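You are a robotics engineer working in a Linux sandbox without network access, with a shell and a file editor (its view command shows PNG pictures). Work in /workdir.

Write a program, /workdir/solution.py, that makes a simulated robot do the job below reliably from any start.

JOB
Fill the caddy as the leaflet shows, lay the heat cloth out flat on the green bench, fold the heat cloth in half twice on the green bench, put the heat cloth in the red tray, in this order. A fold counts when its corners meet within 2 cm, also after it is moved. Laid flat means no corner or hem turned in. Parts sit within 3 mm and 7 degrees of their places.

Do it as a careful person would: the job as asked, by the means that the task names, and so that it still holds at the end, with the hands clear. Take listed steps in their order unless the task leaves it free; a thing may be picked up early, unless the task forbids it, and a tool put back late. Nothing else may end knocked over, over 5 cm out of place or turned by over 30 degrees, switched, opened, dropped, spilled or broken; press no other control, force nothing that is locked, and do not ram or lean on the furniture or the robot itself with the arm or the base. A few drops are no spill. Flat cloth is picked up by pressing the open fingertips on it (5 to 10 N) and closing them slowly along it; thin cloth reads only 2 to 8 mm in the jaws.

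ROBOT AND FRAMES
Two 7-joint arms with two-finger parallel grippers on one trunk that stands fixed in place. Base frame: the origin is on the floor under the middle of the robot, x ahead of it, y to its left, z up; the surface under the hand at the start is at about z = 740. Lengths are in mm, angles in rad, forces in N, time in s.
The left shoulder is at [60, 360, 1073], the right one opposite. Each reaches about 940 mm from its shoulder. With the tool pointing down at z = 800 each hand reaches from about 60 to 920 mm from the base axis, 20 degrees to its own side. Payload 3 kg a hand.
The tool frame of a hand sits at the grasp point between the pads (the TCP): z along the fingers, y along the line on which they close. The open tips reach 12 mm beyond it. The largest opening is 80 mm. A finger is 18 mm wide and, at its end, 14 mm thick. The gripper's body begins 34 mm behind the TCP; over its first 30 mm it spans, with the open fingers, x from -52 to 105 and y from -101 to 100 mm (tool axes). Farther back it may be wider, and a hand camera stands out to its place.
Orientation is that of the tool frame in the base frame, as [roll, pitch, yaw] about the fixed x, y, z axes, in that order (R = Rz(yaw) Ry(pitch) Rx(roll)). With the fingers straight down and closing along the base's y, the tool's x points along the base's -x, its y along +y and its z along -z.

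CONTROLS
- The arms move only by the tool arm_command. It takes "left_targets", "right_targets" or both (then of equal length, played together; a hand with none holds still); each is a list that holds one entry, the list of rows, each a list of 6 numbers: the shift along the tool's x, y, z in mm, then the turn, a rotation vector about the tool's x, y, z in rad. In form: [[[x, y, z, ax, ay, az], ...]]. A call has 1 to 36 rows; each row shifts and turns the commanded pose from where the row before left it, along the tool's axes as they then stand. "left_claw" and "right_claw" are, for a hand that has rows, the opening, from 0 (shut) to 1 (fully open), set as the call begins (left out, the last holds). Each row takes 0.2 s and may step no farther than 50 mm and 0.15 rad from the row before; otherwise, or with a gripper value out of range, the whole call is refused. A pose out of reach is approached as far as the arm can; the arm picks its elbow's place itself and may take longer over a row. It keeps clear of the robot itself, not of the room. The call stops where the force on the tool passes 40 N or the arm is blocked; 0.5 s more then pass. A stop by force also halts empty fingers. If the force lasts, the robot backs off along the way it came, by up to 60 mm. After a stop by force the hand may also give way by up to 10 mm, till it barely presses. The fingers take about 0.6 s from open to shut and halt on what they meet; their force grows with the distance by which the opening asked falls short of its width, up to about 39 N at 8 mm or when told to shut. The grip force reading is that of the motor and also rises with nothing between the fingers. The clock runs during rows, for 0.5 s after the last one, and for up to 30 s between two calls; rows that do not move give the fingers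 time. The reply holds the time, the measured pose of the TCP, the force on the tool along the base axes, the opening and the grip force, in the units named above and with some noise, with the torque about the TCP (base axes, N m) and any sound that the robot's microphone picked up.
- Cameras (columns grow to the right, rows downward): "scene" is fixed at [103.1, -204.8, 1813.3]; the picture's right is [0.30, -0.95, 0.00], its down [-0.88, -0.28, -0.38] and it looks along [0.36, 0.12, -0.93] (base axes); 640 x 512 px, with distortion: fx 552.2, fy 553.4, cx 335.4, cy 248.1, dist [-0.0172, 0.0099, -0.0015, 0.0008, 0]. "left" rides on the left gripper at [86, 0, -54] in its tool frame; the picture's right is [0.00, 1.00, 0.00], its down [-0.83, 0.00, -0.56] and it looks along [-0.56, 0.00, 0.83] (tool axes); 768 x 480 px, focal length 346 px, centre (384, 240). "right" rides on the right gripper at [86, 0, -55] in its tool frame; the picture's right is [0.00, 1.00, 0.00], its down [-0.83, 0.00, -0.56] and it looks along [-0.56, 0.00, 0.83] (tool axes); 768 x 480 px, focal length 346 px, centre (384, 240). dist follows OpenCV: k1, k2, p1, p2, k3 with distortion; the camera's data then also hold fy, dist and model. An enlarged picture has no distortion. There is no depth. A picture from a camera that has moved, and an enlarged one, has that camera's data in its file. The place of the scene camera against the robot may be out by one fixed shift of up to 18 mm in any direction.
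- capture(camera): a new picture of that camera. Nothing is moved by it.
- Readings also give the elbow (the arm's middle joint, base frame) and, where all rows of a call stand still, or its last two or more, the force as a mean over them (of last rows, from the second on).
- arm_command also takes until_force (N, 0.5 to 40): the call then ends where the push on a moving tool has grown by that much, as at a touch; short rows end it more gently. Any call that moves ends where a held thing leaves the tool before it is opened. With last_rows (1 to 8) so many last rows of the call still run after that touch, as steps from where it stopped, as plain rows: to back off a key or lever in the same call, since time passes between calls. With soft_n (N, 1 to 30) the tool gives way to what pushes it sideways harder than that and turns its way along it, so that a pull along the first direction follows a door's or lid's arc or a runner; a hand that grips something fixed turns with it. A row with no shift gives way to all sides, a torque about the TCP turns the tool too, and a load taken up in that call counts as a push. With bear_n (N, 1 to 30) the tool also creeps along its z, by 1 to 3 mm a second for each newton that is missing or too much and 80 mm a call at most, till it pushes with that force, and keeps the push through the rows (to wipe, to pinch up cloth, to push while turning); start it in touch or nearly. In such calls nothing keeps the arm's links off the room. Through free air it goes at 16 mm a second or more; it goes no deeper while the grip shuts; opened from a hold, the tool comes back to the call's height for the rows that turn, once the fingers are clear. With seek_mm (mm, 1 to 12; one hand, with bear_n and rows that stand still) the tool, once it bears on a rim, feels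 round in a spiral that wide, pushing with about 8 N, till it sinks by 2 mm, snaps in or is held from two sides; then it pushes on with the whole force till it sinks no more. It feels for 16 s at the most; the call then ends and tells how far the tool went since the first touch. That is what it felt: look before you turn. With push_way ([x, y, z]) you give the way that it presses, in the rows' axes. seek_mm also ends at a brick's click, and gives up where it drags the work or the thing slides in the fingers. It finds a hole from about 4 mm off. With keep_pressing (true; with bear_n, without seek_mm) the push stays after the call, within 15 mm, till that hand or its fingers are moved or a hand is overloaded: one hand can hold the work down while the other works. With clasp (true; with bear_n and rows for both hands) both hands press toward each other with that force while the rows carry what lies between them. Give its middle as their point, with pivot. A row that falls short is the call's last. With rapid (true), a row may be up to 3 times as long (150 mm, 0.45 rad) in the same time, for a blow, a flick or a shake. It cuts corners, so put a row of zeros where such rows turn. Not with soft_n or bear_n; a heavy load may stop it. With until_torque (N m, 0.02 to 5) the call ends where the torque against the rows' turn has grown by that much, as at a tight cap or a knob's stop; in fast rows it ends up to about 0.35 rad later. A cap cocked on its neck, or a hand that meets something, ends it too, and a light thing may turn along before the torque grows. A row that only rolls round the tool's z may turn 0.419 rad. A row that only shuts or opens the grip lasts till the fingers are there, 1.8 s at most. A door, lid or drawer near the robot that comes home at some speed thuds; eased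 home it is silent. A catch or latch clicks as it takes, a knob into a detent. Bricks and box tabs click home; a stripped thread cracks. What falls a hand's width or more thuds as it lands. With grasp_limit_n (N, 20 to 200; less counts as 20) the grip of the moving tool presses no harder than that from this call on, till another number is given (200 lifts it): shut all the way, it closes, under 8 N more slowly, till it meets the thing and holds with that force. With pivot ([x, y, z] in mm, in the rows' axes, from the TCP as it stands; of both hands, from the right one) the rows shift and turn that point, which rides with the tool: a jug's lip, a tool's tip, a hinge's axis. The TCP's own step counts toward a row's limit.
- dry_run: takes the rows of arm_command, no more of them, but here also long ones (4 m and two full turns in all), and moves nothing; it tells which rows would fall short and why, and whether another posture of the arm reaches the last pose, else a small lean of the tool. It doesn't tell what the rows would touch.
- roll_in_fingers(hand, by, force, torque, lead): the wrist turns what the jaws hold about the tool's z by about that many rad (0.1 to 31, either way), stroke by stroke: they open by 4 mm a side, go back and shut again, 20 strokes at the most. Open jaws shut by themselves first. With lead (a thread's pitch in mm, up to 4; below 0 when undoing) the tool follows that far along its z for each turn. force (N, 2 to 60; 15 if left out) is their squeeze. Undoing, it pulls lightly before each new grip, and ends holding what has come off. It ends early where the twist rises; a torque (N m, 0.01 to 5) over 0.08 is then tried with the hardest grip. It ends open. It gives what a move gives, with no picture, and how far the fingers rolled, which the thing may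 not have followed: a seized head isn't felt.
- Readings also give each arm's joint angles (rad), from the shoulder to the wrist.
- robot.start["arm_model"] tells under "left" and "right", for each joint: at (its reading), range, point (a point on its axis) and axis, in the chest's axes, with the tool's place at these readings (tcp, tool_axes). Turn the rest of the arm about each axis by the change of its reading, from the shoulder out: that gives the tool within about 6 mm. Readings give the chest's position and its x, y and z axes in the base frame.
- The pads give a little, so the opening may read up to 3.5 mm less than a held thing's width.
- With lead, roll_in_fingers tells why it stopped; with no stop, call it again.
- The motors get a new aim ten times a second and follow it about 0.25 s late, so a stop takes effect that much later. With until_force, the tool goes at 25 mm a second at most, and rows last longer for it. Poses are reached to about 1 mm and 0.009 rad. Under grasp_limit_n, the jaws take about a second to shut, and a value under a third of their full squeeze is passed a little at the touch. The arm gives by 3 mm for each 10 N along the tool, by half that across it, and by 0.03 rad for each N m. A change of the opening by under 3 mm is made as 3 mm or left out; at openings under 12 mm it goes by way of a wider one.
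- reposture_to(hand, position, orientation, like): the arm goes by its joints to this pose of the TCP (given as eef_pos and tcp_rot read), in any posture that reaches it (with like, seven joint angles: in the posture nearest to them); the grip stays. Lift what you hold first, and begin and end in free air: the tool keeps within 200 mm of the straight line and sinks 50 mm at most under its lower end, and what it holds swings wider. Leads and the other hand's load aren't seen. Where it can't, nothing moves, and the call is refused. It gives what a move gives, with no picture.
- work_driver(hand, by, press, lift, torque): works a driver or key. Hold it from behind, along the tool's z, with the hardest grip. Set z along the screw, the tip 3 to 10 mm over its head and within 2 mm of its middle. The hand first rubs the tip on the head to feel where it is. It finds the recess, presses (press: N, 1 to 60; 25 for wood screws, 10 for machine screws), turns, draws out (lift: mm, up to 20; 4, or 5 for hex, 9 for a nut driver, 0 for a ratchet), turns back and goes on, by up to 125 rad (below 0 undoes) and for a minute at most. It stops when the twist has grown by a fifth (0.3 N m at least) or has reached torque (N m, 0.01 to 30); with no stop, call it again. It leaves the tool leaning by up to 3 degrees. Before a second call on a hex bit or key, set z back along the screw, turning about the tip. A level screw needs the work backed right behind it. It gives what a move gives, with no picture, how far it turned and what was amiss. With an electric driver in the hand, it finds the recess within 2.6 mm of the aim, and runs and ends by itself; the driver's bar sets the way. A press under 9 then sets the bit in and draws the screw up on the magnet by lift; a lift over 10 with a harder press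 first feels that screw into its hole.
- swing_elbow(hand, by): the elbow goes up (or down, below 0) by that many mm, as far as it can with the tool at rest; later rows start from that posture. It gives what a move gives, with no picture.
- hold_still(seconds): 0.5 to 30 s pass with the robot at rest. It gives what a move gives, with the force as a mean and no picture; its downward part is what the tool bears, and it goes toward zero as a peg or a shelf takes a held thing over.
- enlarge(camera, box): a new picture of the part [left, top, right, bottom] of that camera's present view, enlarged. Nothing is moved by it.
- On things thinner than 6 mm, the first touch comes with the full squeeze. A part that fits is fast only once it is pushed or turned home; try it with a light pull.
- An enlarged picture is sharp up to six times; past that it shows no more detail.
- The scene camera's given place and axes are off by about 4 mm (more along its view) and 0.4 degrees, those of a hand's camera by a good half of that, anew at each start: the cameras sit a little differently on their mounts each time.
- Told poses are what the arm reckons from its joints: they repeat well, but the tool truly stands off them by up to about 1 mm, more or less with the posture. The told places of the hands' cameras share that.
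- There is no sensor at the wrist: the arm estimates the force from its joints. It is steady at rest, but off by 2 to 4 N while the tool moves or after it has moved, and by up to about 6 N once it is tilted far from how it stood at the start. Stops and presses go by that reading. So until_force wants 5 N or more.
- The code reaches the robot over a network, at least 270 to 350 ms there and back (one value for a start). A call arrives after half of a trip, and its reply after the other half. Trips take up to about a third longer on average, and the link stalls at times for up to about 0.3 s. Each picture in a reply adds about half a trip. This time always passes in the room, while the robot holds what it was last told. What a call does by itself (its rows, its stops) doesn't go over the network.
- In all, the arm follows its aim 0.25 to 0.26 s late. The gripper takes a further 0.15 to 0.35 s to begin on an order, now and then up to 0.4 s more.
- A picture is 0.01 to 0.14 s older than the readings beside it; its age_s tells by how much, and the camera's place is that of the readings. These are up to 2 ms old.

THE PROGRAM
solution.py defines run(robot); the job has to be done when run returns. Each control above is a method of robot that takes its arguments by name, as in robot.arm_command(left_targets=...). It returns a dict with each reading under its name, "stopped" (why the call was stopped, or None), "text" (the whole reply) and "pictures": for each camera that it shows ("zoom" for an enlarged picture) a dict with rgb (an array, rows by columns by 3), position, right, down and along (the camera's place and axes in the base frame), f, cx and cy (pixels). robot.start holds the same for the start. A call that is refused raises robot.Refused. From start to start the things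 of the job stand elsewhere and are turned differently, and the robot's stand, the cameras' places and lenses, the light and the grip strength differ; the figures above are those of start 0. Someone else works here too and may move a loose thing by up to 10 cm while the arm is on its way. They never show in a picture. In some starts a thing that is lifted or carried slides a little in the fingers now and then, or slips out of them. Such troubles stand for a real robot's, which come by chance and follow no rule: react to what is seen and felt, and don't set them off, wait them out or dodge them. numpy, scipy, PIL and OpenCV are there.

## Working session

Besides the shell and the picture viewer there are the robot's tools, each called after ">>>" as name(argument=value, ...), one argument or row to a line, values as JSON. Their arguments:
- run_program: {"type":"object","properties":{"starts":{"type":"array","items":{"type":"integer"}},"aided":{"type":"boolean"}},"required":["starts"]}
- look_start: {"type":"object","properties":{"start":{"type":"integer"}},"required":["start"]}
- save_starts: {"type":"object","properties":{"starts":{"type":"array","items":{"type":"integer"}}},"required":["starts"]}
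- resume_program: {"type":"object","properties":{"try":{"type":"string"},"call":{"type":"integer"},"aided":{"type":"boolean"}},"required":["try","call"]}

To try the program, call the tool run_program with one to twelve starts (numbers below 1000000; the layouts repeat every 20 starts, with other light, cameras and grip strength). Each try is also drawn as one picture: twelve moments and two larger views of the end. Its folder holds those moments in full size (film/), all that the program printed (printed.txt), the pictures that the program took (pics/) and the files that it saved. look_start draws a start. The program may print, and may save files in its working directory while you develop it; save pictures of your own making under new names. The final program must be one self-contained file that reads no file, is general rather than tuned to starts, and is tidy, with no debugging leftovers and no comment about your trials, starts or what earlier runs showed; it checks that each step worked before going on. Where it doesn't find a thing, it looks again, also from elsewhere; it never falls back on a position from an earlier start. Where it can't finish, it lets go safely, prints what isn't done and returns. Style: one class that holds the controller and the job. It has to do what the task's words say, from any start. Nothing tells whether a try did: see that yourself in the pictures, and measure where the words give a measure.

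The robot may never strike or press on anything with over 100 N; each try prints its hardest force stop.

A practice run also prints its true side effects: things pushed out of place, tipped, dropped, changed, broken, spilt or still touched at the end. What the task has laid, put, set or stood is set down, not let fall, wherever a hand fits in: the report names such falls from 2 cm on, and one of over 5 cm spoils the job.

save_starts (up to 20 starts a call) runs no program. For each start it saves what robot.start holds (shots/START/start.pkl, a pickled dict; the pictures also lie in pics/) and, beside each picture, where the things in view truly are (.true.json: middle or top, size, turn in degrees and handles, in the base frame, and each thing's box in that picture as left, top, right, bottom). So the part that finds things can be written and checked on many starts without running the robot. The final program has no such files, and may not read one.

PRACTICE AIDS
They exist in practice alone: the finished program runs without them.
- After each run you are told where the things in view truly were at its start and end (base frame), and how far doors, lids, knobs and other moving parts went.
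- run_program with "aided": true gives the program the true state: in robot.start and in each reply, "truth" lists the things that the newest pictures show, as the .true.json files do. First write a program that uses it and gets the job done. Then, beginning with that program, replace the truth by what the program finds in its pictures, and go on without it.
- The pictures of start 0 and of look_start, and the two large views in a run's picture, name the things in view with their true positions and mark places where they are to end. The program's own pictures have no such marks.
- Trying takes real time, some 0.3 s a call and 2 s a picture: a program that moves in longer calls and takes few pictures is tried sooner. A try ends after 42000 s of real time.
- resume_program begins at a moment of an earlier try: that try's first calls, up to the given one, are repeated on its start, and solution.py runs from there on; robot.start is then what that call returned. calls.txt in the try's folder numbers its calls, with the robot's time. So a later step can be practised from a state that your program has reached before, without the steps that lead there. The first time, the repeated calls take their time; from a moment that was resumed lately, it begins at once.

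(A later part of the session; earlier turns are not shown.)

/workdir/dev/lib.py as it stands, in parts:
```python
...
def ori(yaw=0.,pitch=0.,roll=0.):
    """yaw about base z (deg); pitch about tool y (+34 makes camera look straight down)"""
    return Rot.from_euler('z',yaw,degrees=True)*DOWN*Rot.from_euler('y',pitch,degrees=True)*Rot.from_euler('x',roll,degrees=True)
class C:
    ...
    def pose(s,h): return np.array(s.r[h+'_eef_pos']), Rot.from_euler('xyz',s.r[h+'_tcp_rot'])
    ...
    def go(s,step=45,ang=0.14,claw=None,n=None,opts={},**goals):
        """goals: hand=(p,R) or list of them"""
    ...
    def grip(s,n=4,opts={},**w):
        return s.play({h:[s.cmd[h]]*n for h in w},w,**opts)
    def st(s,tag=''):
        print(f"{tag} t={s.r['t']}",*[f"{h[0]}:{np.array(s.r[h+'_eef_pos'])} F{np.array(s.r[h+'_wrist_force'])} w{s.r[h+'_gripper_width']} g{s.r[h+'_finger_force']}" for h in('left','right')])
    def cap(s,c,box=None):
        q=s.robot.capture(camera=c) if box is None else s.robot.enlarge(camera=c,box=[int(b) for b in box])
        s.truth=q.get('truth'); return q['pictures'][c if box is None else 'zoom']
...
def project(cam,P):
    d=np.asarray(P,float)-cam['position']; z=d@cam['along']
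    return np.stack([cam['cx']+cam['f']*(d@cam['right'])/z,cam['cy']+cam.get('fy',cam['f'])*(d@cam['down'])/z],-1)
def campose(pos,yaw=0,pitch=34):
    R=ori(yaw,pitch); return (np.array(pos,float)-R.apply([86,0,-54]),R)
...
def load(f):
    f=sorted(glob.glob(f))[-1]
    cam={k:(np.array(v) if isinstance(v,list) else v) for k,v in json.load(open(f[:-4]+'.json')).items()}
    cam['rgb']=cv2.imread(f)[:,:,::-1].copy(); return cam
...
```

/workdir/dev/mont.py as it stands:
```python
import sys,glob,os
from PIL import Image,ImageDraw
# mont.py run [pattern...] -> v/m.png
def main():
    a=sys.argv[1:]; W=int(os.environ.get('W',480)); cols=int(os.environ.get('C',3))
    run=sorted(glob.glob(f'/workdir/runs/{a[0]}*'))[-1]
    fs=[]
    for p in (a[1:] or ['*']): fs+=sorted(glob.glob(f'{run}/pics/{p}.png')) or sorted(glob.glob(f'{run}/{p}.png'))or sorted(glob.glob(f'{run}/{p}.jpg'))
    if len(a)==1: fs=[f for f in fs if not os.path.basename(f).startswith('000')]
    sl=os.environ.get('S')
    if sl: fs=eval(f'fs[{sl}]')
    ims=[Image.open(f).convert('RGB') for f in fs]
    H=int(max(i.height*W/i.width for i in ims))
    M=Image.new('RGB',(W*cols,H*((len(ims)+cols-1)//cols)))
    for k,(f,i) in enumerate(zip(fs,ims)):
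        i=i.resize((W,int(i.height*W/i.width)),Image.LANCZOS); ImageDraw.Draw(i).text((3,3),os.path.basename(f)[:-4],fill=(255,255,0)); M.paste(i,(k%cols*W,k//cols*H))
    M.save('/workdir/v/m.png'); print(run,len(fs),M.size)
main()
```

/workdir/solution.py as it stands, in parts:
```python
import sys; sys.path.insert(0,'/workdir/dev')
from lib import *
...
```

>>> resume_program(
  try="023_start10",
  call=164,
  aided=true,
)

```text
start 10: the program ran to its end; ended at 352 s after 18 calls; force stops 0; side effects: none; picture: runs/024_start10/film.png
truly, at the start (base frame, mm): wooden caddy middle [469.0, 394.0, 757.0], turned 88.0 degrees; green stringer tube middle [564.0, 405.0, 797.0], turned -91.0 degrees; red stringer tube middle [566.0, 348.0, 797.0], turned -87.0 degrees; blue stringer tube middle [515.0, 185.0, 797.0], turned -56.0 degrees; black stringer tube middle [507.0, 238.0, 797.0], turned -64.0 degrees; short candle middle [290.0, 386.0, 779.0], turned -112.0 degrees; short candle middle [366.0, 433.0, 779.0], turned -116.0 degrees; candle block middle [412.0, 204.0, 765.0], turned -146.0 degrees; glue bottle middle [269.0, 276.0, 784.0], turned 101.0 degrees; heat cloth middle [508.0, -64.0, 759.0], its own corners [[496.0, -2.0, 741.0], [446.0, -122.0, 747.0], [509.0, -206.0, 741.0], [565.0, 8.0, 741.0]], 30% lying open; green bench top [570.0, -7.0, 740.0], turned 90.0 degrees; kit tray top [440.0, -385.0, 744.0], turned -90.0 degrees; leaflet middle [708.0, 362.0, 873.0], turned -87.0 degrees; red tray middle [440.0, -385.0, 755.0], turned -90.0 degrees
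truly, at the end (base frame, mm): wooden caddy middle [469.0, 394.0, 757.0], turned 88.0 degrees; green stringer tube middle [564.0, 405.0, 797.0], turned -91.0 degrees; red stringer tube middle [566.0, 348.0, 797.0], turned -87.0 degrees; blue stringer tube middle [475.0, 232.0, 751.0], turned -145.0 degrees; black stringer tube middle [507.0, 238.0, 797.0], turned -64.0 degrees; short candle middle [290.0, 386.0, 779.0], turned -112.0 degrees; short candle middle [366.0, 433.0, 779.0], turned -116.0 degrees; candle block middle [412.0, 204.0, 765.0], turned -146.0 degrees; glue bottle middle [269.0, 276.0, 784.0], turned 101.0 degrees; heat cloth middle [429.0, -397.0, 749.0], its own corners [[492.0, -304.0, 745.0], [493.0, -305.0, 747.0], [500.0, -303.0, 745.0], [499.0, -326.0, 745.0]], 26% lying open; green bench top [570.0, -7.0, 740.0], turned 90.0 degrees; kit tray top [440.0, -385.0, 744.0], turned -90.0 degrees; red tray middle [440.0, -385.0, 755.0], turned -90.0 degrees; leaflet middle [708.0, 362.0, 873.0], turned -87.0 degrees
   cloth {'centre': [445.0, -110.0, 746.0], 'top_z': 770.0, 'own_corners': [[519.0, -28.0, 741.0], [517.0, -23.0, 744.0], [525.0, -20.0, 741.0], [521.0, -49.0, 741.0]], 'lies_open': 0.26}
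edge -197.9227097738135
 t=333.4 l:[ 401.   449.7 1101.9] F[ 0.   0.5 -0.7] w29.9 g0.0 r:[ 449.7 -179.9  758.5] F[ 0.2 -1.3  0.7] w40.1 g0.0
bear t=334.9 l:[ 400.9  449.9 1101.9] F[-0.4  1.2 -0.4] w29.9 g0.1 r:[ 449.7 -179.4  755.9] F[-0.5 -1.4  5.6] w39.8 g0.1
shut t=337.1 l:[ 400.9  449.9 1101.9] F[-0.4  1.2 -0.5] w29.9 g0.1 r:[ 450.1 -179.3  756.1] F[-0.2 -0.9  7. ] w11.6 g25.5
   cloth {'centre': [446.0, -120.0, 745.0], 'top_z': 772.0, 'own_corners': [[520.0, -39.0, 741.0], [518.0, -34.0, 744.0], [525.0, -32.0, 741.0], [522.0, -60.0, 741.0]], 'lies_open': 0.25}
 t=341.0 l:[ 401.1  450.  1101.8] F[1.1 0.4 0.7] w29.9 g0.1 r:[ 447.3 -229.9  850.8] F[-0.3 -0.8 -0.4] w8.2 g24.9
   cloth {'centre': [435.0, -205.0, 783.0], 'top_z': 862.0, 'own_corners': [[504.0, -142.0, 741.0], [502.0, -138.0, 742.0], [511.0, -137.0, 741.0], [506.0, -163.0, 741.0]], 'lies_open': 0.17}
   cloth {'centre': [432.0, -286.0, 791.0], 'top_z': 865.0, 'own_corners': [[496.0, -213.0, 741.0], [495.0, -211.0, 742.0], [504.0, -209.0, 741.0], [501.0, -234.0, 743.0]], 'lies_open': 0.19}
 t=346.4 l:[ 400.9  450.  1101.9] F[-0.7  0.7 -0.8] w29.9 g0.1 r:[ 441.6 -460.4  768.2] F[-0.2 -0.5  0.8] w8.5 g25.3
   cloth {'centre': [429.0, -397.0, 750.0], 'top_z': 787.0, 'own_corners': [[492.0, -305.0, 745.0], [494.0, -306.0, 747.0], [500.0, -304.0, 746.0], [499.0, -327.0, 745.0]], 'lies_open': 0.25}
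   cloth {'centre': [429.0, -397.0, 749.0], 'top_z': 772.0, 'own_corners': [[492.0, -304.0, 745.0], [493.0, -305.0, 747.0], [500.0, -303.0, 745.0], [499.0, -326.0, 745.0]], 'lies_open': 0.26}
52.81008195877075
```

```bash
cd /workdir; W=500 C=3 python dev/mont.py 024
```

```text
/workdir/runs/024_start10 9 (1500, 936)
```

View /workdir/v/m.png

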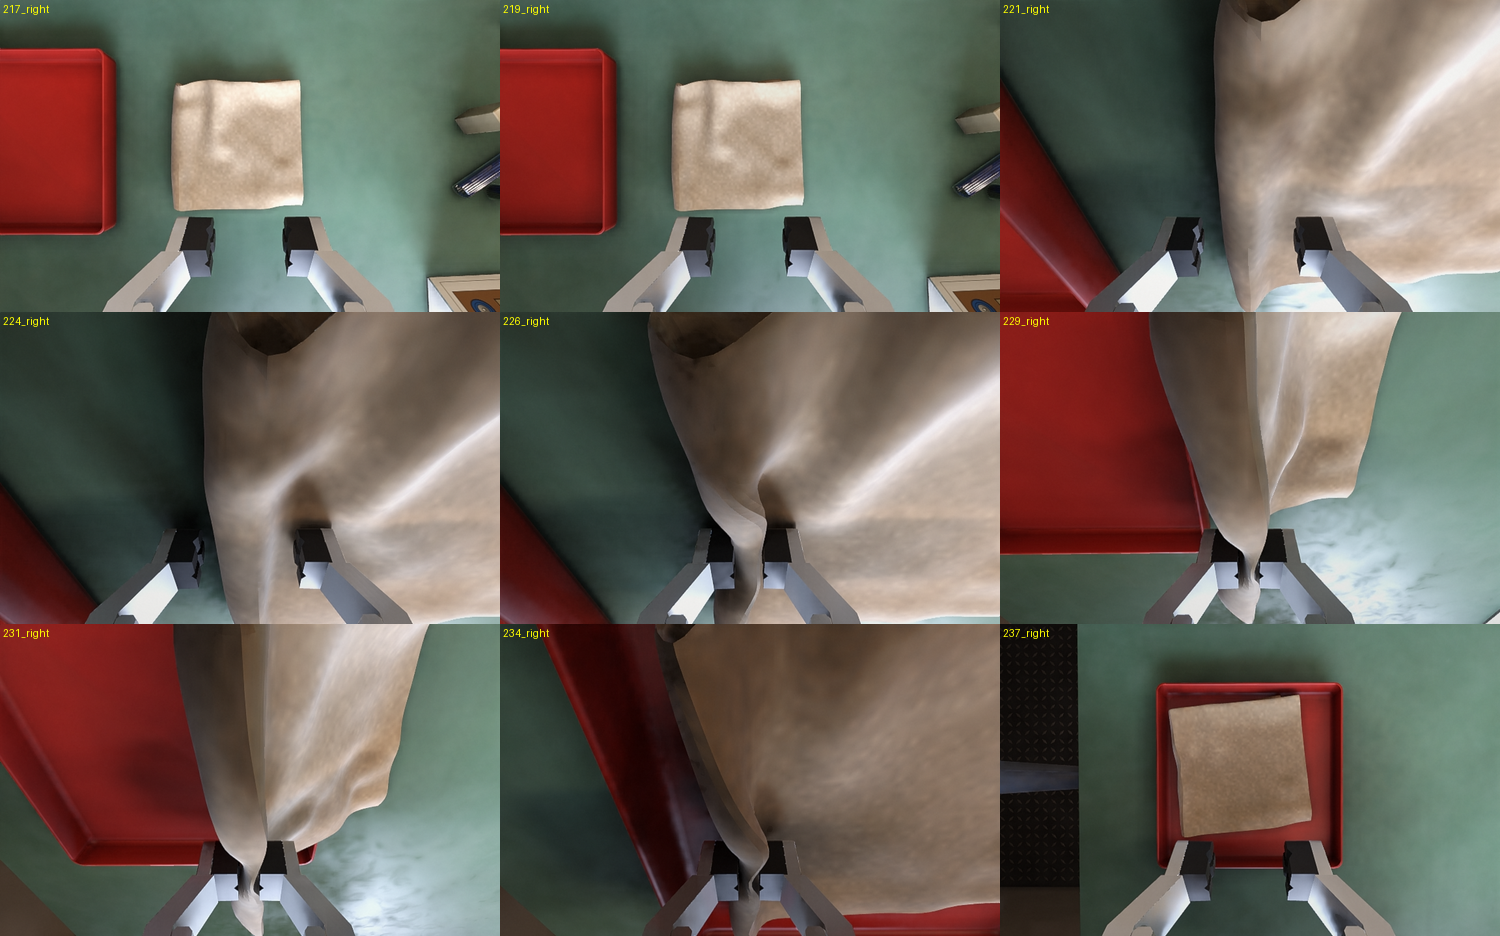

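```bash
cd /workdir
python - <<'EOF'
import json,glob,pickle,numpy as np,cv2
print(open('shots/0/pics/'+sorted(__import__('os').listdir('shots/0/pics'))[2]).read()[:1500])
EOF
ls shots/0/pics
```

```text
{"time_s": 0.0, "things": [{"name": "wooden caddy", "centre": [434.0, 250.0, 757.0], "size": [170.0, 110.0, 34.0], "yaw": 25.0, "tilt": 0, "foot_top_z": [740.0, 774.0], "box": [391, 0, 552, 73]}, {"name": "green stringer tube", "centre": [587.0, 342.0, 797.0], "size": [22.0, 22.0, 114.0], "yaw": -82.0, "tilt": 0, "foot_top_z": [740.0, 854.0], "box": [508, 113, 583, 181]}, {"name": "red stringer tube", "centre": [608.0, 216.0, 797.0], "size": [22.0, 22.0, 114.0], "yaw": -75.0, "tilt": 0, "foot_top_z": [740.0, 854.0], "box": [383, 134, 412, 205]}, {"name": "blue stringer tube", "centre": [428.0, 53.0, 797.0], "size": [22.0, 22.0, 114.0], "yaw": -102.0, "tilt": 0, "foot_top_z": [740.0, 854.0]}, {"name": "black stringer tube", "centre": [591.0, 126.0, 797.0], "size": [22.0, 22.0, 114.0], "yaw": -124.0, "tilt": 0, "foot_top_z": [740.0, 854.0], "box": [262, 118, 316, 187]}, {"name": "short candle", "centre": [283.0, 350.0, 779.0], "size": [18.0, 17.0, 78.0], "yaw": -97.0, "tilt": 0, "foot_top_z": [740.0, 818.0]}, {"name": "short candle", "centre": [257.0, 141.0, 779.0], "size": [18.0, 17.0, 78.0], "yaw": -62.0, "tilt": 0, "foot_top_z": [740.0, 818.0]}, {"name": "candle block", "centre": [532.0, 37.0, 765.0], "size": [26.0, 26.0, 50.0], "yaw": -132.0, "tilt": 0, "foot_top_z": [740.0, 790.0], "box": [153, 42, 219, 96]}, {"name": "glue bottle", "centre": [347.0, -111.0, 784.0], "size": [28.0, 27.0, 88.0], "yaw": 85.0, "tilt": 0, "foot_top_z": [740.0, 828.0]}, {"name": "heat cloth", "c
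000_left.json
000_left.png
000_left.true.json
000_right.json
000_right.png
000_right.true.json
000_scene.json
000_scene.png
000_scene.true.json
```

```bash
cd /workdir; cat > dev/truth.py <<'EOF'
import json,glob,numpy as np
def truth(s):
    T=[]
    for f in sorted(glob.glob(f'/workdir/shots/{s%20}/pics/000_*.true.json')):
        for t in json.load(open(f))['things']:
            k=t.get('centre',t.get('top'))
            if not any(u['name']==t['name'] and u.get('centre',u.get('top'))==k for u in T): T.append(t)
    return T
EOF
python - <<'EOF'
import sys; sys.path.insert(0,'/workdir/dev')
from truth import *
import cv2
print([ (t['name'],{k:v for k,v in t.items() if k not in('name','box','corners')}) for t in truth(0)[9:]])
S=0.38; W,H=470,300
M=np.full((H*5,W*4,3),255,np.uint8)
col={'green':(0,160,0),'red':(0,0,255),'blue':(255,0,0),'black':(0,0,0),'short':(150,150,150),'candle':(0,140,200),'glue':(255,200,0)}
for s in range(20):
    T=truth(s); im=np.full((H,W,3),255,np.uint8)
    P=lambda x,y:(int(W/2-(y-20)*S*0.95),int(H-(x-200)*S*0.95))
    def rect(c,sz,yaw,cl):
        a=np.radians(yaw); u=np.array([np.cos(a),np.sin(a)]); v=np.array([-u[1],u[0]])
        cv2.polylines(im,[np.array([P(*(np.array(c[:2])+i*u*sz[0]/2+j*v*sz[1]/2)) for i,j in((1,1),(1,-1),(-1,-1),(-1,1))])],True,cl,1,cv2.LINE_AA)
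    far=0
    for t in T:
        n=t['name']; c=t.get('centre',t.get('top'))
        if n in('wooden caddy','leaflet','red tray','green bench'): rect(c,t['size'],t['yaw'],{'w':(0,100,160),'l':(120,0,120),'r':(0,0,255),'g':(0,160,0)}[n[0]])
        elif n=='heat cloth': rect(c,t['size'],t['yaw'],(130,180,200))
        elif n.split()[0] in col:
            cv2.circle(im,P(*c[:2]),5,col[n.split()[0]],-1); far=max(far,np.hypot(c[0]-60,c[1]-360))
    cv2.putText(im,f'{s} far {far:.0f} n{len(T)}',(3,14),0,0.5,(0,0,0)); cv2.rectangle(im,(0,0),(W-1,H-1),(200,200,200))
    M[s//4*H:(s//4+1)*H,s%4*W:(s%4+1)*W]=im
cv2.imwrite('/workdir/v/lay.png',M)
EOF
```

```text
[('heat cloth', {'centre': [491.0, -115.0, 759.0], 'top_z': 806.0, 'own_corners': [[451.0, -11.0, 741.0], [424.0, -156.0, 753.0], [492.0, -268.0, 753.0], [606.0, -71.0, 741.0]], 'lies_open': 0.37}), ('green bench', {'top': [570.0, -107.0, 740.0], 'size': [1215.0, 690.0], 'yaw': 90.0}), ('kit tray', {'top': [440.0, -485.0, 744.0], 'size': [224.0, 224.0], 'yaw': -90.0}), ('red tray', {'centre': [440.0, -485.0, 755.0], 'size': [230.0, 230.0, 30.0], 'yaw': -90.0, 'tilt': 0, 'foot_top_z': [740.0, 770.0]}), ('leaflet', {'centre': [771.0, 85.0, 873.0], 'size': [420.0, 193.0, 265.0], 'yaw': -80.0, 'tilt': 0, 'foot_top_z': [740.0, 1005.0]})]Traceback (most recent call last):
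  File "<stdin>", line 18, in <module>
KeyError: 'size'
```

View /workdir/v/lay.png

```text
The path /workdir/v/lay.png does not exist. Please provide a valid path.
```

View /workdir/runs/002_start0/pics/010_zoom.png

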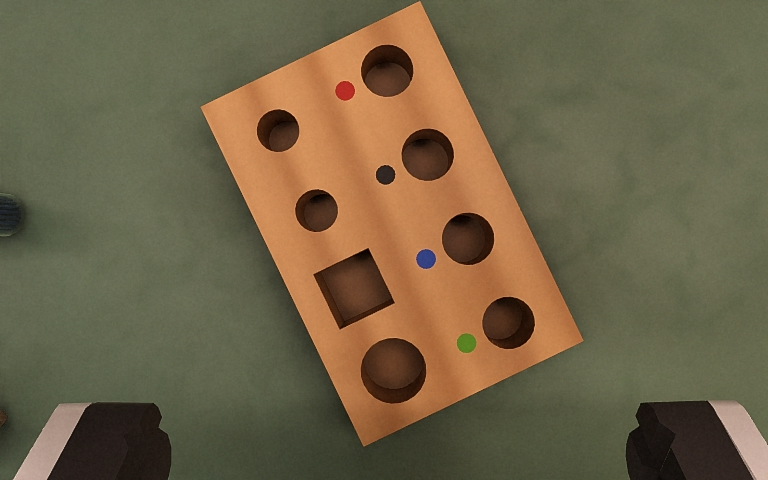

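```bash
cd /workdir; cat > dev/lay.py <<'EOF'
import sys; sys.path.insert(0,'/workdir/dev')
from truth import *
import cv2
S=0.38; W,H=470,300
M=np.full((H*5,W*4,3),255,np.uint8)
col={'green':(0,160,0),'red':(0,0,255),'blue':(255,0,0),'black':(0,0,0),'short':(150,150,150),'candle':(0,140,200),'glue':(255,200,0)}
for s in range(20):
    T=truth(s); im=np.full((H,W,3),255,np.uint8)
    P=lambda x,y:(int(W/2-(y-20)*S*0.95),int(H-(x-200)*S*0.95))
    def rect(c,sz,yaw,cl):
        a=np.radians(yaw); u=np.array([np.cos(a),np.sin(a)]); v=np.array([-u[1],u[0]])
        cv2.polylines(im,[np.array([P(*(np.array(c[:2])+i*u*sz[0]/2+j*v*sz[1]/2)) for i,j in((1,1),(1,-1),(-1,-1),(-1,1))])],True,cl,1,cv2.LINE_AA)
    far=0
    for t in T:
        n=t['name']; c=t.get('centre',t.get('top'))
        if n in('wooden caddy','leaflet','red tray','green bench'): rect(c,t['size'],t['yaw'],{'w':(0,100,160),'l':(120,0,120),'r':(0,0,255),'g':(0,160,0)}[n[0]])
        elif n=='heat cloth':
            cv2.polylines(im,[np.array([P(*q[:2]) for q in t['own_corners']])],True,(130,180,200),2)
        elif n.split()[0] in col:
            cv2.circle(im,P(*c[:2]),5,col[n.split()[0]],-1); far=max(far,np.hypot(c[0]-60,c[1]-360))
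    cv2.putText(im,f'{s} far {far:.0f} n{len(T)}',(3,14),0,0.5,(0,0,0)); cv2.rectangle(im,(0,0),(W-1,H-1),(200,200,200))
    M[s//4*H:(s//4+1)*H,s%4*W:(s%4+1)*W]=im
cv2.imwrite('/workdir/v/lay.png',M)
EOF
python dev/lay.py
```

```text
(no output)
```

View /workdir/v/lay.png

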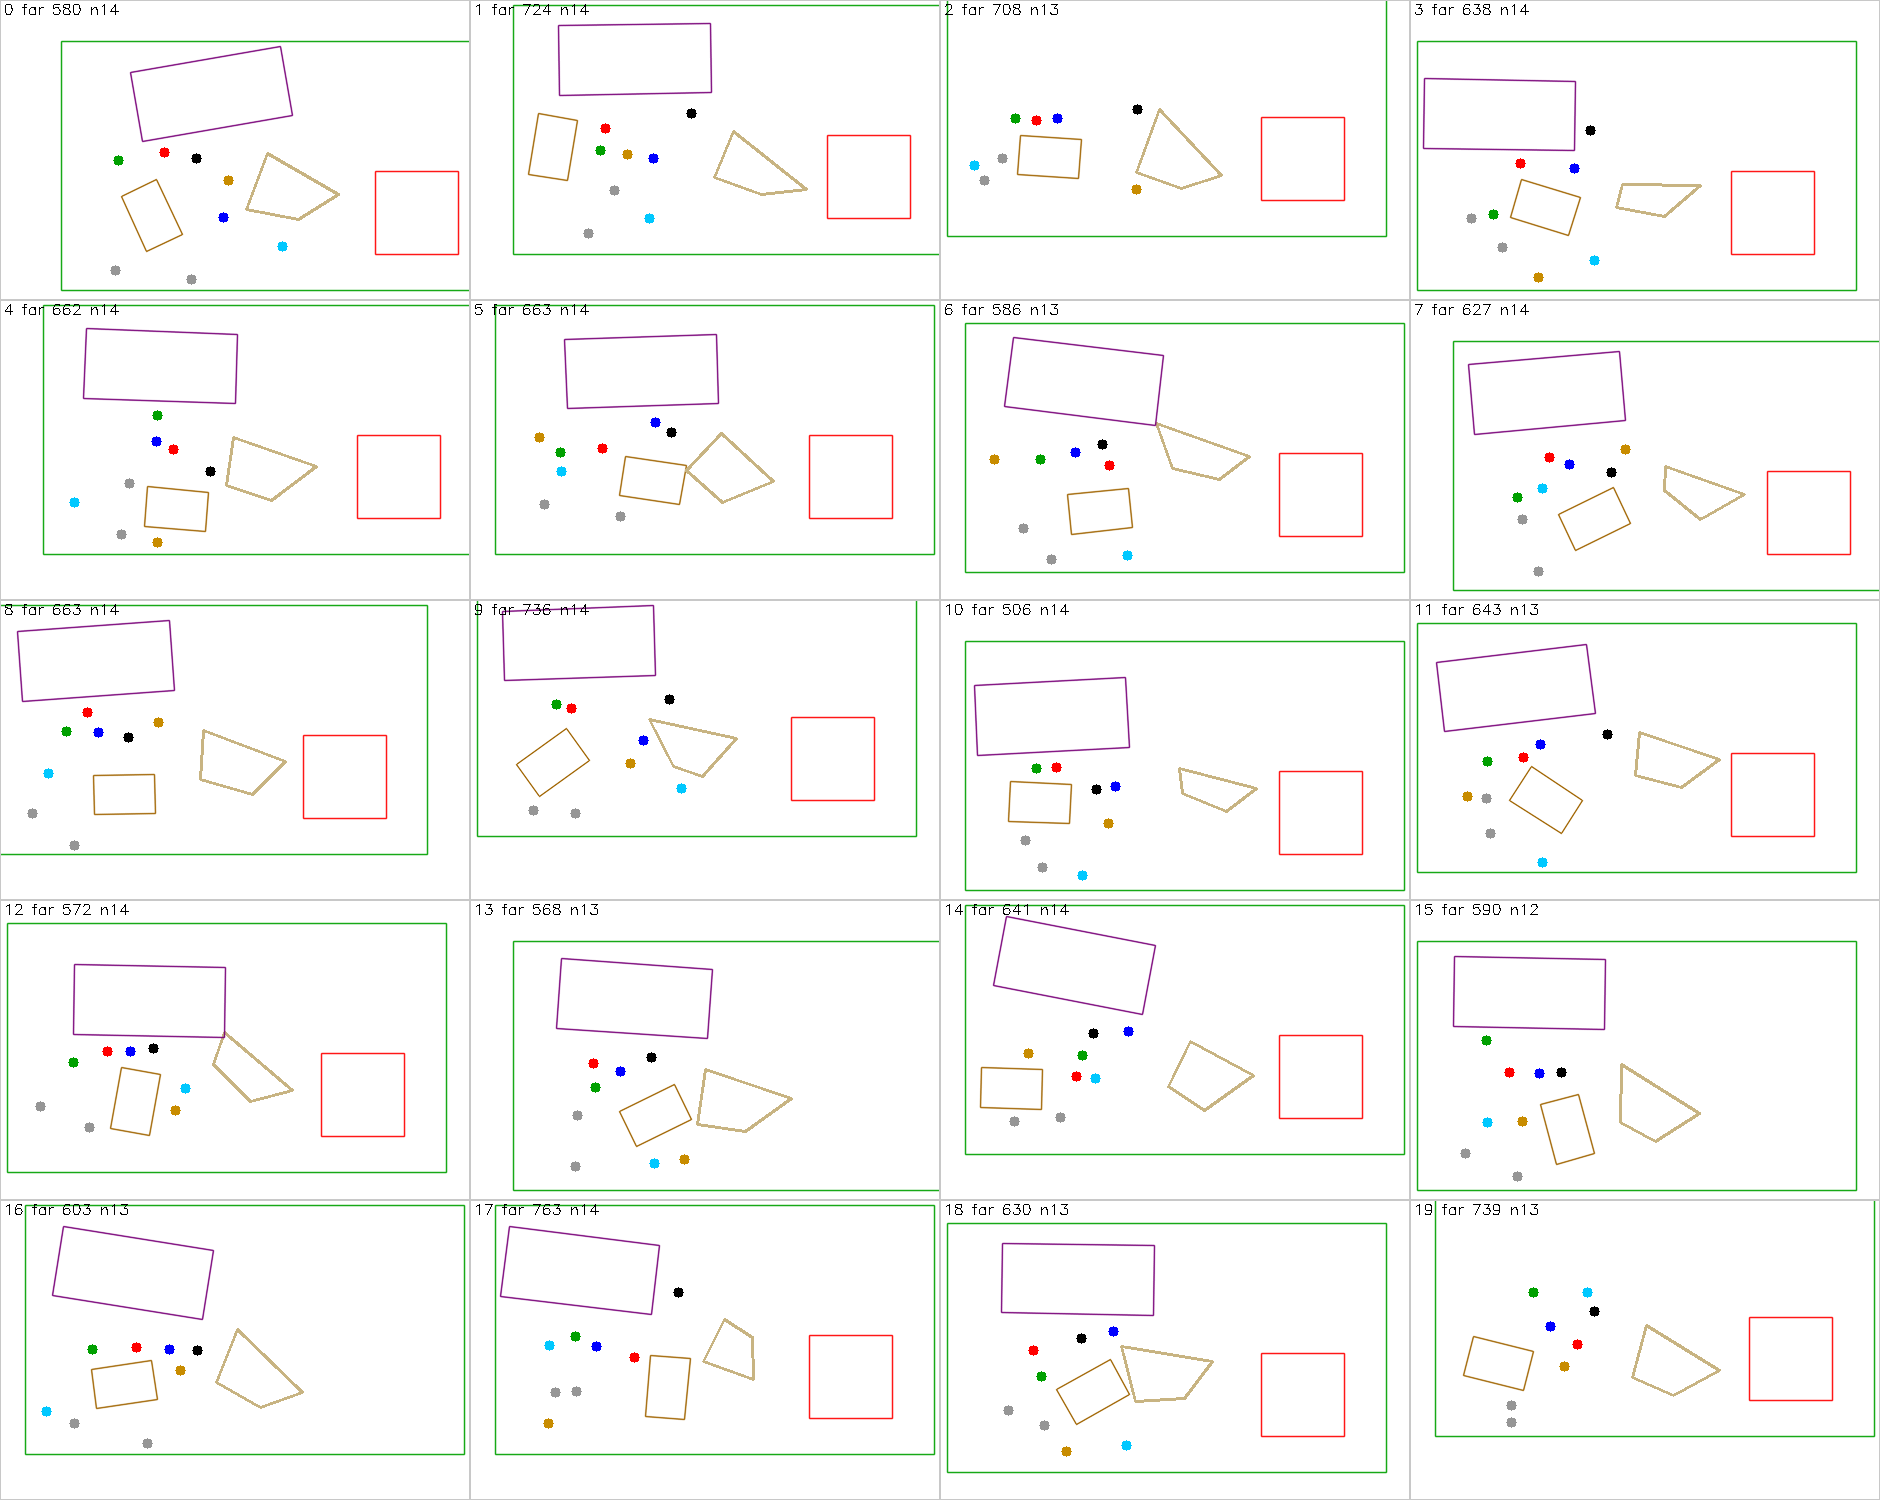

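```bash
cd /workdir; cat > solution.py <<'EOF'
import sys; sys.path.insert(0,'/workdir/dev')
from lib import *
def run(robot):
    c=C(robot)
    P=[480,200,1000]
    c.go(left=(P,ori(0)),right=campose([480,-250,1030],90,-56),claw=dict(left=32)); c.grip(left=32,n=2)
    box=[384-130,240-110,384+130,240+52]
    c.cap('right',box); c.st()
    c.go(left=(P,ori(90))); c.grip(left=32,n=2); c.cap('right',box); c.st()
    c.go(left=(P,ori(-90))); c.grip(left=80,n=2); c.cap('right',box); c.st()
    c.cap('left',[234,300,534,480])
EOF
```

```text
(no output)
```

>>> run_program(
  starts=[2],
  aided=true,
)

```text
start 2: the program ran to its end; ended at 18 s after 10 calls; force stops 0; side effects: none; picture: runs/025_start2/film.png
truly, at the start (base frame, mm): wooden caddy middle [596.0, 367.0, 757.0], turned 86.0 degrees; green stringer tube middle [702.0, 461.0, 797.0], turned -86.0 degrees; red stringer tube middle [698.0, 403.0, 797.0], turned -86.0 degrees; blue stringer tube middle [702.0, 346.0, 797.0], turned -56.0 degrees; black stringer tube middle [728.0, 124.0, 797.0], turned -104.0 degrees; short candle middle [531.0, 549.0, 779.0], turned -94.0 degrees; short candle middle [591.0, 499.0, 779.0], turned -55.0 degrees; candle block middle [506.0, 127.0, 765.0], turned -53.0 degrees; glue bottle middle [572.0, 576.0, 784.0], turned -99.0 degrees; heat cloth middle [589.0, 22.0, 760.0], its own corners [[553.0, 127.0, 747.0], [508.0, 3.0, 746.0], [546.0, -110.0, 741.0], [729.0, 63.0, 741.0]], 34% lying open; green bench top [720.0, 43.0, 740.0], turned 90.0 degrees; kit tray top [590.0, -335.0, 744.0], turned -90.0 degrees; red tray middle [590.0, -335.0, 755.0], turned -90.0 degrees
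truly, at the end (base frame, mm): wooden caddy middle [596.0, 367.0, 757.0], turned 86.0 degrees; green stringer tube middle [702.0, 461.0, 797.0], turned -86.0 degrees; red stringer tube middle [698.0, 403.0, 797.0], turned -86.0 degrees; blue stringer tube middle [702.0, 346.0, 797.0], turned -56.0 degrees; black stringer tube middle [728.0, 124.0, 797.0], turned -104.0 degrees; short candle middle [531.0, 549.0, 779.0], turned -94.0 degrees; short candle middle [591.0, 499.0, 779.0], turned -55.0 degrees; candle block middle [506.0, 127.0, 765.0], turned -53.0 degrees; glue bottle middle [572.0, 576.0, 784.0], turned -99.0 degrees; heat cloth middle [589.0, 22.0, 760.0], its own corners [[553.0, 127.0, 747.0], [508.0, 3.0, 746.0], [546.0, -110.0, 741.0], [729.0, 63.0, 741.0]], 34% lying open; green bench top [720.0, 43.0, 740.0], turned 90.0 degrees; kit tray top [590.0, -335.0, 744.0], turned -90.0 degrees; red tray middle [590.0, -335.0, 755.0], turned -90.0 degrees
 t=4.6 l:[479.9 199.3 999.8] F[-0.5  0.6 -0.2] w32.3 g0.1 r:[ 479.7 -157.  1071.7] F[ 2.3 -0.9  1. ] w80.0 g0.0
 t=9.4 l:[480.  199.8 999.4] F[0.1 1.1 1.4] w32.3 g0.2 r:[ 479.6 -157.  1071.7] F[ 2.1 -0.8  1. ] w80.0 g0.0
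 t=17.4 l:[479.9 199.4 999.5] F[ 0.1  0.4 -0.3] w80.0 g0.1 r:[ 479.6 -157.  1071.7] F[ 2.1 -0.7  0.8] w80.0 g0.0
```

```bash
cd /workdir; cat > /tmp/g.py <<'EOF'
import sys; sys.path.insert(0,'/workdir/dev')
from lib import *
fs=sorted(glob.glob('/workdir/runs/025*/pics/*zoom.png')); out=[]
for f in fs[:3]:
    cam=load(f)
    # rectify onto plane y=200: x -130..130, z -30..170 about TCP, 3.5 px/mm
    k=3.2; xs=np.arange(-130,130,1/k); zs=np.arange(140,-30,-1/k)
    X,Z=np.meshgrid(xs,zs); uv=project(cam,np.stack([480+X,200+0*X,1000+Z],-1)).astype(np.float32)
    im=cv2.remap(cam['rgb'][:,:,::-1],uv[...,0],uv[...,1],cv2.INTER_LINEAR); im=(255*(im/255.)**0.6).astype(np.uint8)
    for x in range(-120,130,20):
        cv2.line(im,(int((x+130)*k),0),(int((x+130)*k),im.shape[0]),(0,255,255) if x else (0,0,255),1); cv2.putText(im,str(x),(int((x+130)*k)+2,12),0,0.4,(0,0,255))
    for z in range(-20,140,20):
        cv2.line(im,(0,int((140-z)*k)),(im.shape[1],int((140-z)*k)),(0,255,255) if z else (0,0,255),1); cv2.putText(im,str(z),(2,int((140-z)*k)-2),0,0.4,(0,0,255))
    out.append(im)
l=cv2.resize(cv2.imread(fs[3]),out[0].shape[1::-1])
cv2.imwrite('/workdir/v/g.png',np.vstack([np.hstack(out[:2]),np.hstack([out[2],l])]))
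EOF
python /tmp/g.py
```

```text
(no output)
```

View /workdir/v/g.png

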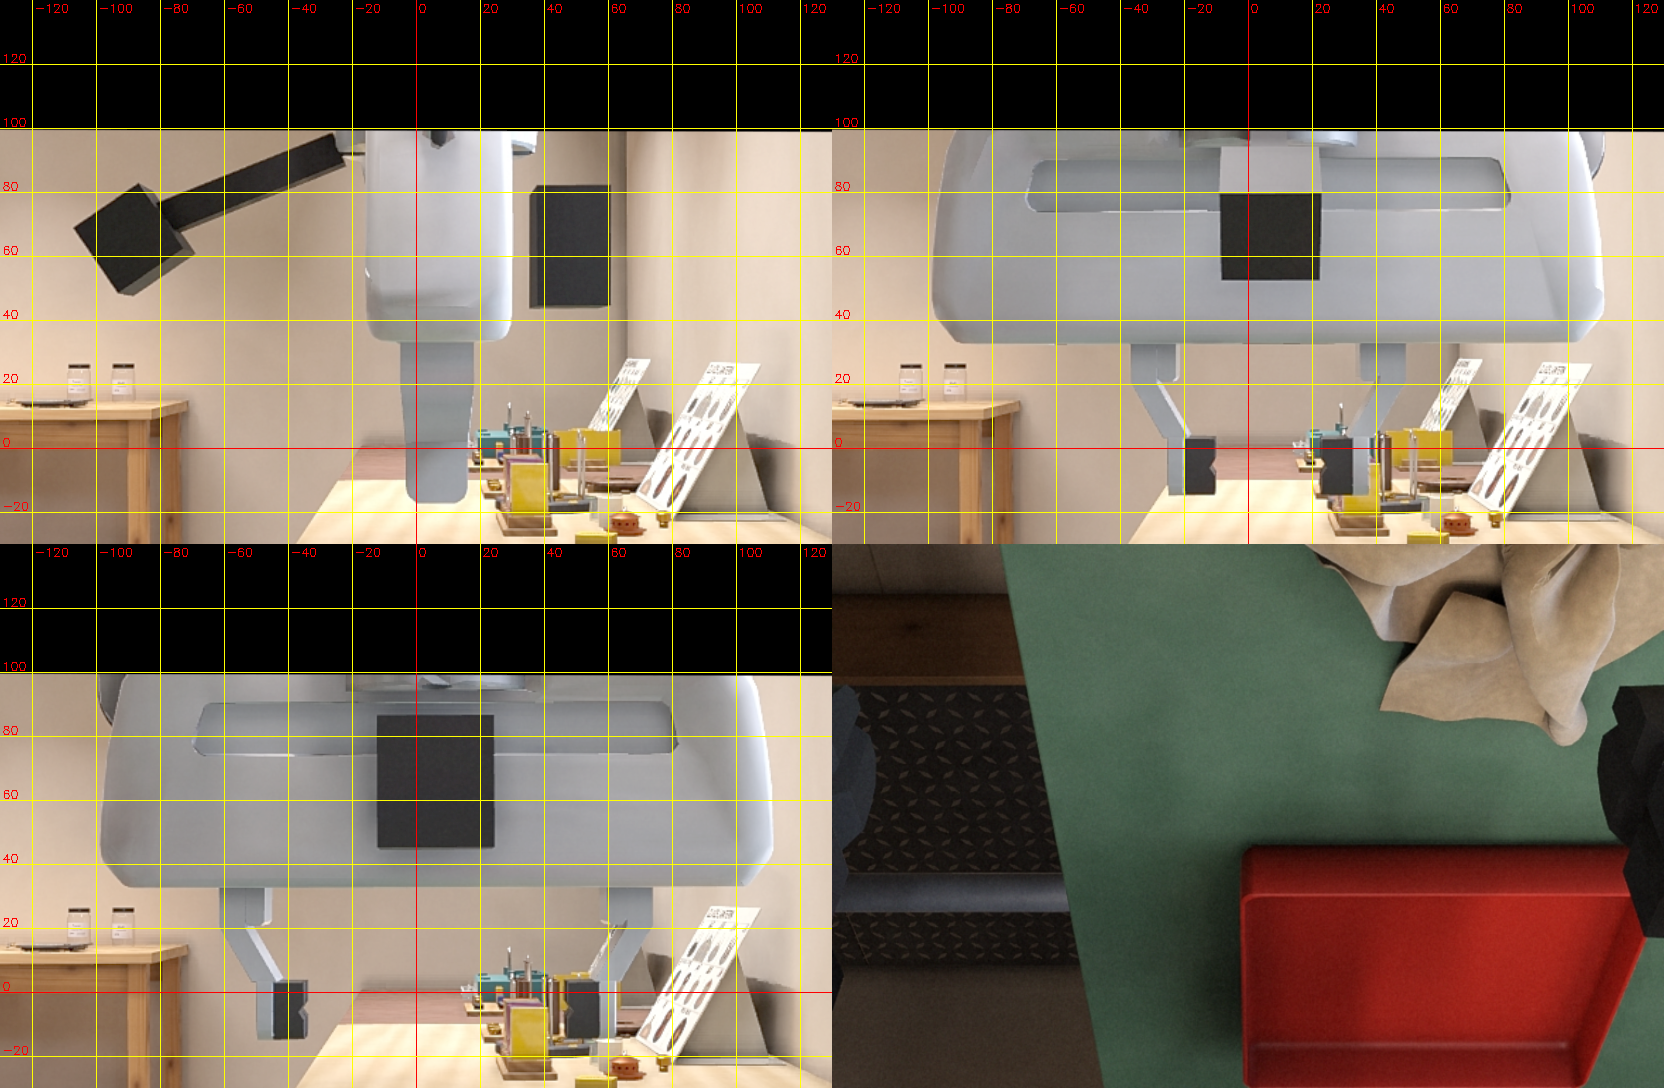

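```bash
cd /workdir
cat > /tmp/g.py <<'EOF'
import sys; sys.path.insert(0,'/workdir/dev')
from lib import *
np.set_printoptions(precision=2)
cam=load('/workdir/runs/002_start0/pics/010_zoom.png'); im=cam['rgb'].astype(np.float32)
k=6; a=np.radians(25); u=np.array([np.cos(a),np.sin(a),0]); v=np.array([-u[1],u[0],0])
X,Y=np.meshgrid(np.arange(-100,100,1/k),np.arange(70,-70,-1/k))
uv=project(cam,np.array([434,250,774])+X[...,None]*u+Y[...,None]*v).astype(np.float32)
R=cv2.remap(im,uv[...,0],uv[...,1],cv2.INTER_CUBIC)
cv2.imwrite('/workdir/v/g.png',R[:,:,::-1])
m=((R[...,0]>160)&(R[...,0]>R[...,2]+40)&(R[...,1]>90)).astype(np.uint8)
cs,h=cv2.findContours(m,cv2.RETR_CCOMP,cv2.CHAIN_APPROX_NONE)
for c,hh in zip(cs,h[0]):
    if cv2.contourArea(c)<500: continue
    p=np.stack([X[0,c[:,0,0]],Y[c[:,0,1],0]],1).astype(np.float32); r=cv2.minAreaRect(p)
    print(hh[3],np.array(r[0]),np.array(r[1]),round(r[2],2),round(2*np.sqrt(cv2.contourArea(c)/np.pi)/k,2))
EOF
python /tmp/g.py
```

```text
-1 [0.13 0.1 ] [171.48 110.9 ] 0.57 150.96
18 [-60.17 -28.75] [19.67 19.5 ] 0.0 19.57
18 [-19.83 -28.33] [19.67 19.67] 0.0 19.63
18 [ 19.59 -27.92] [28.69 28.62] 0.67 31.91
18 [-63.67   6.5 ] [9. 9.] 0.0 8.98
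18 [-21.21   6.96] [9.25 9.28] 11.31 9.19
18 [21.2   7.38] [9.37 9.3 ] 36.87 9.29
18 [63.67  7.83] [9.33 9.33] 0.0 9.28
18 [-63.71  27.73] [24.11 24.05] 21.8 24.01
18 [-21.36  28.14] [24.14 24.09] 23.2 24.06
18 [21.01 28.59] [24.26 24.1 ] 22.62 24.13
18 [63.42 29.  ] [24.2  24.24] 38.16 24.16[ WARN:0@0.310] global loadsave.cpp:1063 imwrite_ Unsupported depth image for selected encoder is fallbacked to CV_8U.
```

```bash
cd /workdir; cat > solution.py <<'EOF'
import sys; sys.path.insert(0,'/workdir/dev')
from lib import *
from truth import truth
def run(robot):
    c=C(robot); T={t['name']:t for t in truth(0)}
    cad=T['wooden caddy']; a=np.radians(cad['yaw']); u=np.array([np.cos(a),np.sin(a),0]); v=np.array([-u[1],u[0],0]); M=np.array(cad['centre'],float)
    hole=lambda x,y:M+x*u+y*v
    def zoom(P,half):
        cam=c.cap('left'); q=project(cam,P); r=half*346/np.dot(P-cam['position'],cam['along'])
        return c.cap('left',[q[0]-r*1.6,q[1]-r,q[0]+r*1.6,q[1]+r])
    def at(P,z): return np.array([P[0],P[1],z],float)
    c.go(right=([400,-450,1100],None),left=campose([450,150,1200]))
    c.cap('left')
    for name,H,zg,w,yaw,yaw2 in(('red stringer tube',hole(-63,28),846,40,0,-65),('short candle',hole(-60,-28),804,36,0,-65),('candle block',hole(19,-28),790,44,-42,-65),('glue bottle',hole(59,-28),800,44,0,-65)):
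        P=np.array(T[name]['centre'],float)
        c.go(left=[(at(c.cmd['left'][0],1000),None),(at(P,1000),ori(yaw)),(at(P,zg+70),None)],claw=dict(left=w)); c.grip(left=w,n=1)
        zoom(at(P,790),65)
        c.go(left=(at(P,zg),None),step=25); c.grip(left=0,n=1); c.st(name)
        c.go(left=[(at(P,zg+140),None),(at(H,zg+140),ori(yaw2)),(at(H,zg+40),None)],step=30); c.grip(left=0,n=2); c.st()
        zoom(at(H,780),30)
        c.go(left=(at(H,zg),None),step=5,opts=dict(until_force=6)); c.st('down')
        if c.pose('left')[0][2]>zg+20:
            zoom(at(H,780),30)
            c.grip(left=0,n=3,opts=dict(bear_n=8,seek_mm=4)); c.st('seek')
            c.go(left=(at(c.cmd['left'][0],zg),None),step=5,opts=dict(until_force=8)); c.st('down')
        c.grip(left=w-6,n=1); c.go(left=(at(H,950),None))
    c.cap('left')
EOF
```

```text
(no output)
```

>>> run_program(
  starts=[0],
  aided=true,
)

```text
start 0: the program ran to its end; ended at 109 s after 59 calls; force stops 0; side effects: none; picture: runs/026_start0/film.png
truly, at the start (base frame, mm): wooden caddy middle [434.0, 250.0, 757.0], turned 25.0 degrees; green stringer tube middle [587.0, 342.0, 797.0], turned -82.0 degrees; red stringer tube middle [608.0, 216.0, 797.0], turned -75.0 degrees; blue stringer tube middle [428.0, 53.0, 797.0], turned -102.0 degrees; black stringer tube middle [591.0, 126.0, 797.0], turned -124.0 degrees; short candle middle [283.0, 350.0, 779.0], turned -97.0 degrees; short candle middle [257.0, 141.0, 779.0], turned -62.0 degrees; candle block middle [532.0, 37.0, 765.0], turned -132.0 degrees; glue bottle middle [347.0, -111.0, 784.0], turned 85.0 degrees; heat cloth middle [491.0, -115.0, 759.0], its own corners [[451.0, -11.0, 741.0], [424.0, -156.0,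 753.0], [492.0, -268.0, 753.0], [606.0, -71.0, 741.0]], 37% lying open; green bench top [570.0, -107.0, 740.0], turned 90.0 degrees; kit tray top [440.0, -485.0, 744.0], turned -90.0 degrees; red tray middle [440.0, -485.0, 755.0], turned -90.0 degrees; leaflet middle [771.0, 85.0, 873.0], turned -80.0 degrees
truly, at the end (base frame, mm): wooden caddy middle [431.0, 249.0, 757.0], turned 25.0 degrees; green stringer tube middle [587.0, 342.0, 797.0], turned -82.0 degrees; red stringer tube middle [362.0, 248.0, 805.0], turned -141.0 degrees; blue stringer tube middle [428.0, 53.0, 797.0], turned -102.0 degrees; black stringer tube middle [614.0, 184.0, 751.0], turned 159.0 degrees; short candle middle [283.0, 350.0, 779.0], turned -97.0 degrees; short candle middle [388.0, 199.0, 787.0], turned -126.0 degrees; candle block middle [460.0, 232.0, 773.0], turned -155.0 degrees; glue bottle middle [497.0, 250.0, 792.0], turned 19.0 degrees; heat cloth middle [491.0, -115.0, 759.0], its own corners [[451.0, -11.0, 741.0], [424.0, -156.0, 753.0], [492.0, -268.0, 753.0], [606.0, -71.0, 741.0]], 37% lying open; green bench top [570.0, -107.0, 740.0], turned 90.0 degrees; kit tray top [440.0, -485.0, 744.0], turned -90.0 degrees; leaflet middle [771.0, 85.0, 873.0], turned -80.0 degrees; red tray middle [440.0, -485.0, 755.0], turned -90.0 degrees
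red stringer tube t=10.0 l:[607.8 216.  845.9] F[-0.8  0.8 -0.3] w22.0 g38.9 r:[ 399.5 -450.6 1099.6] F[0.1 0.6 0.1] w80.0 g0.1
 t=15.6 l:[365.2 248.5 885.9] F[0.4 1.4 0.1] w21.8 g39.1 r:[ 399.5 -450.5 1099.6] F[0.2 0.3 0.2] w80.0 g0.1
down t=19.1 l:[365.9 248.4 853.7] F[-0.5  1.5  3.8] w21.8 g38.8 r:[ 399.4 -450.4 1099.7] F[-0.1 -0.1 -0.3] w80.0 g0.1
short candle t=31.7 l:[256.2 141.3 804. ] F[0.3 0.  0.8] w17.6 g39.1 r:[ 399.4 -450.5 1099.6] F[0.5 0.1 0.3] w80.0 g0.0
 t=37.4 l:[391.2 199.2 844.2] F[-0.4  0.4 -0.2] w17.6 g38.5 r:[ 399.4 -450.5 1099.6] F[ 0.8 -0.1  0.2] w80.0 g0.0
down t=39.9 l:[391.  198.9 837.2] F[0.9 1.5 1.4] w17.6 g39.3 r:[ 399.5 -450.3 1099.5] F[0.3 0.2 0.5] w80.0 g0.0
   >> ['the left tool went since the first touch: [-0.2, 0.0, -0.5]']
seek t=60.4 l:[390.6 199.3 811.6] F[0.6 1.5 5.4] w17.6 g39.0 r:[ 399.4 -450.5 1099.7] F[-0.3  0.9  1.3] w80.0 g0.0
down t=61.6 l:[390.6 199.2 811.6] F[-1.6  0.6  4.2] w17.6 g38.7 r:[ 399.4 -450.5 1099.7] F[0.7 1.  0.9] w80.0 g0.1
candle block t=73.8 l:[532.   37.4 790.2] F[-0.2 -0.5  0.2] w25.2 g39.5 r:[ 399.4 -450.5 1099.6] F[ 1.1 -0.2  0.9] w80.0 g0.1
 t=79.3 l:[463.3 233.5 829.8] F[0.1 0.3 0. ] w25.2 g39.3 r:[ 399.5 -450.5 1099.6] F[-0.3  0.   0.7] w80.0 g0.0
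down t=82.8 l:[462.8 233.2 798.1] F[0.7 0.6 0.1] w25.2 g39.4 r:[ 399.4 -450.5 1099.7] F[-0.4  0.9  0.1] w80.0 g0.1
glue bottle t=95.2 l:[ 347.7 -111.   800.3] F[-0.6 -0.3  1.6] w26.6 g39.4 r:[ 399.4 -450.5 1099.6] F[ 0.6  0.3 -0.2] w80.0 g0.0
 t=101.9 l:[499.  250.1 840. ] F[0.3 0.4 0.5] w26.6 g39.4 r:[ 399.5 -450.5 1099.6] F[ 0.  -0.3  1. ] w80.0 g0.0
down t=105.4 l:[499.8 250.4 808.6] F[1.  0.9 0.9] w26.4 g39.6 r:[ 399.4 -450.5 1099.7] F[-0.1  0.   0.7] w80.0 g0.1
```

```bash
cd /workdir; W=500 C=3 python dev/mont.py 026 '*zoom'
```

```text
/workdir/runs/026_start0 9 (1500, 936)
```

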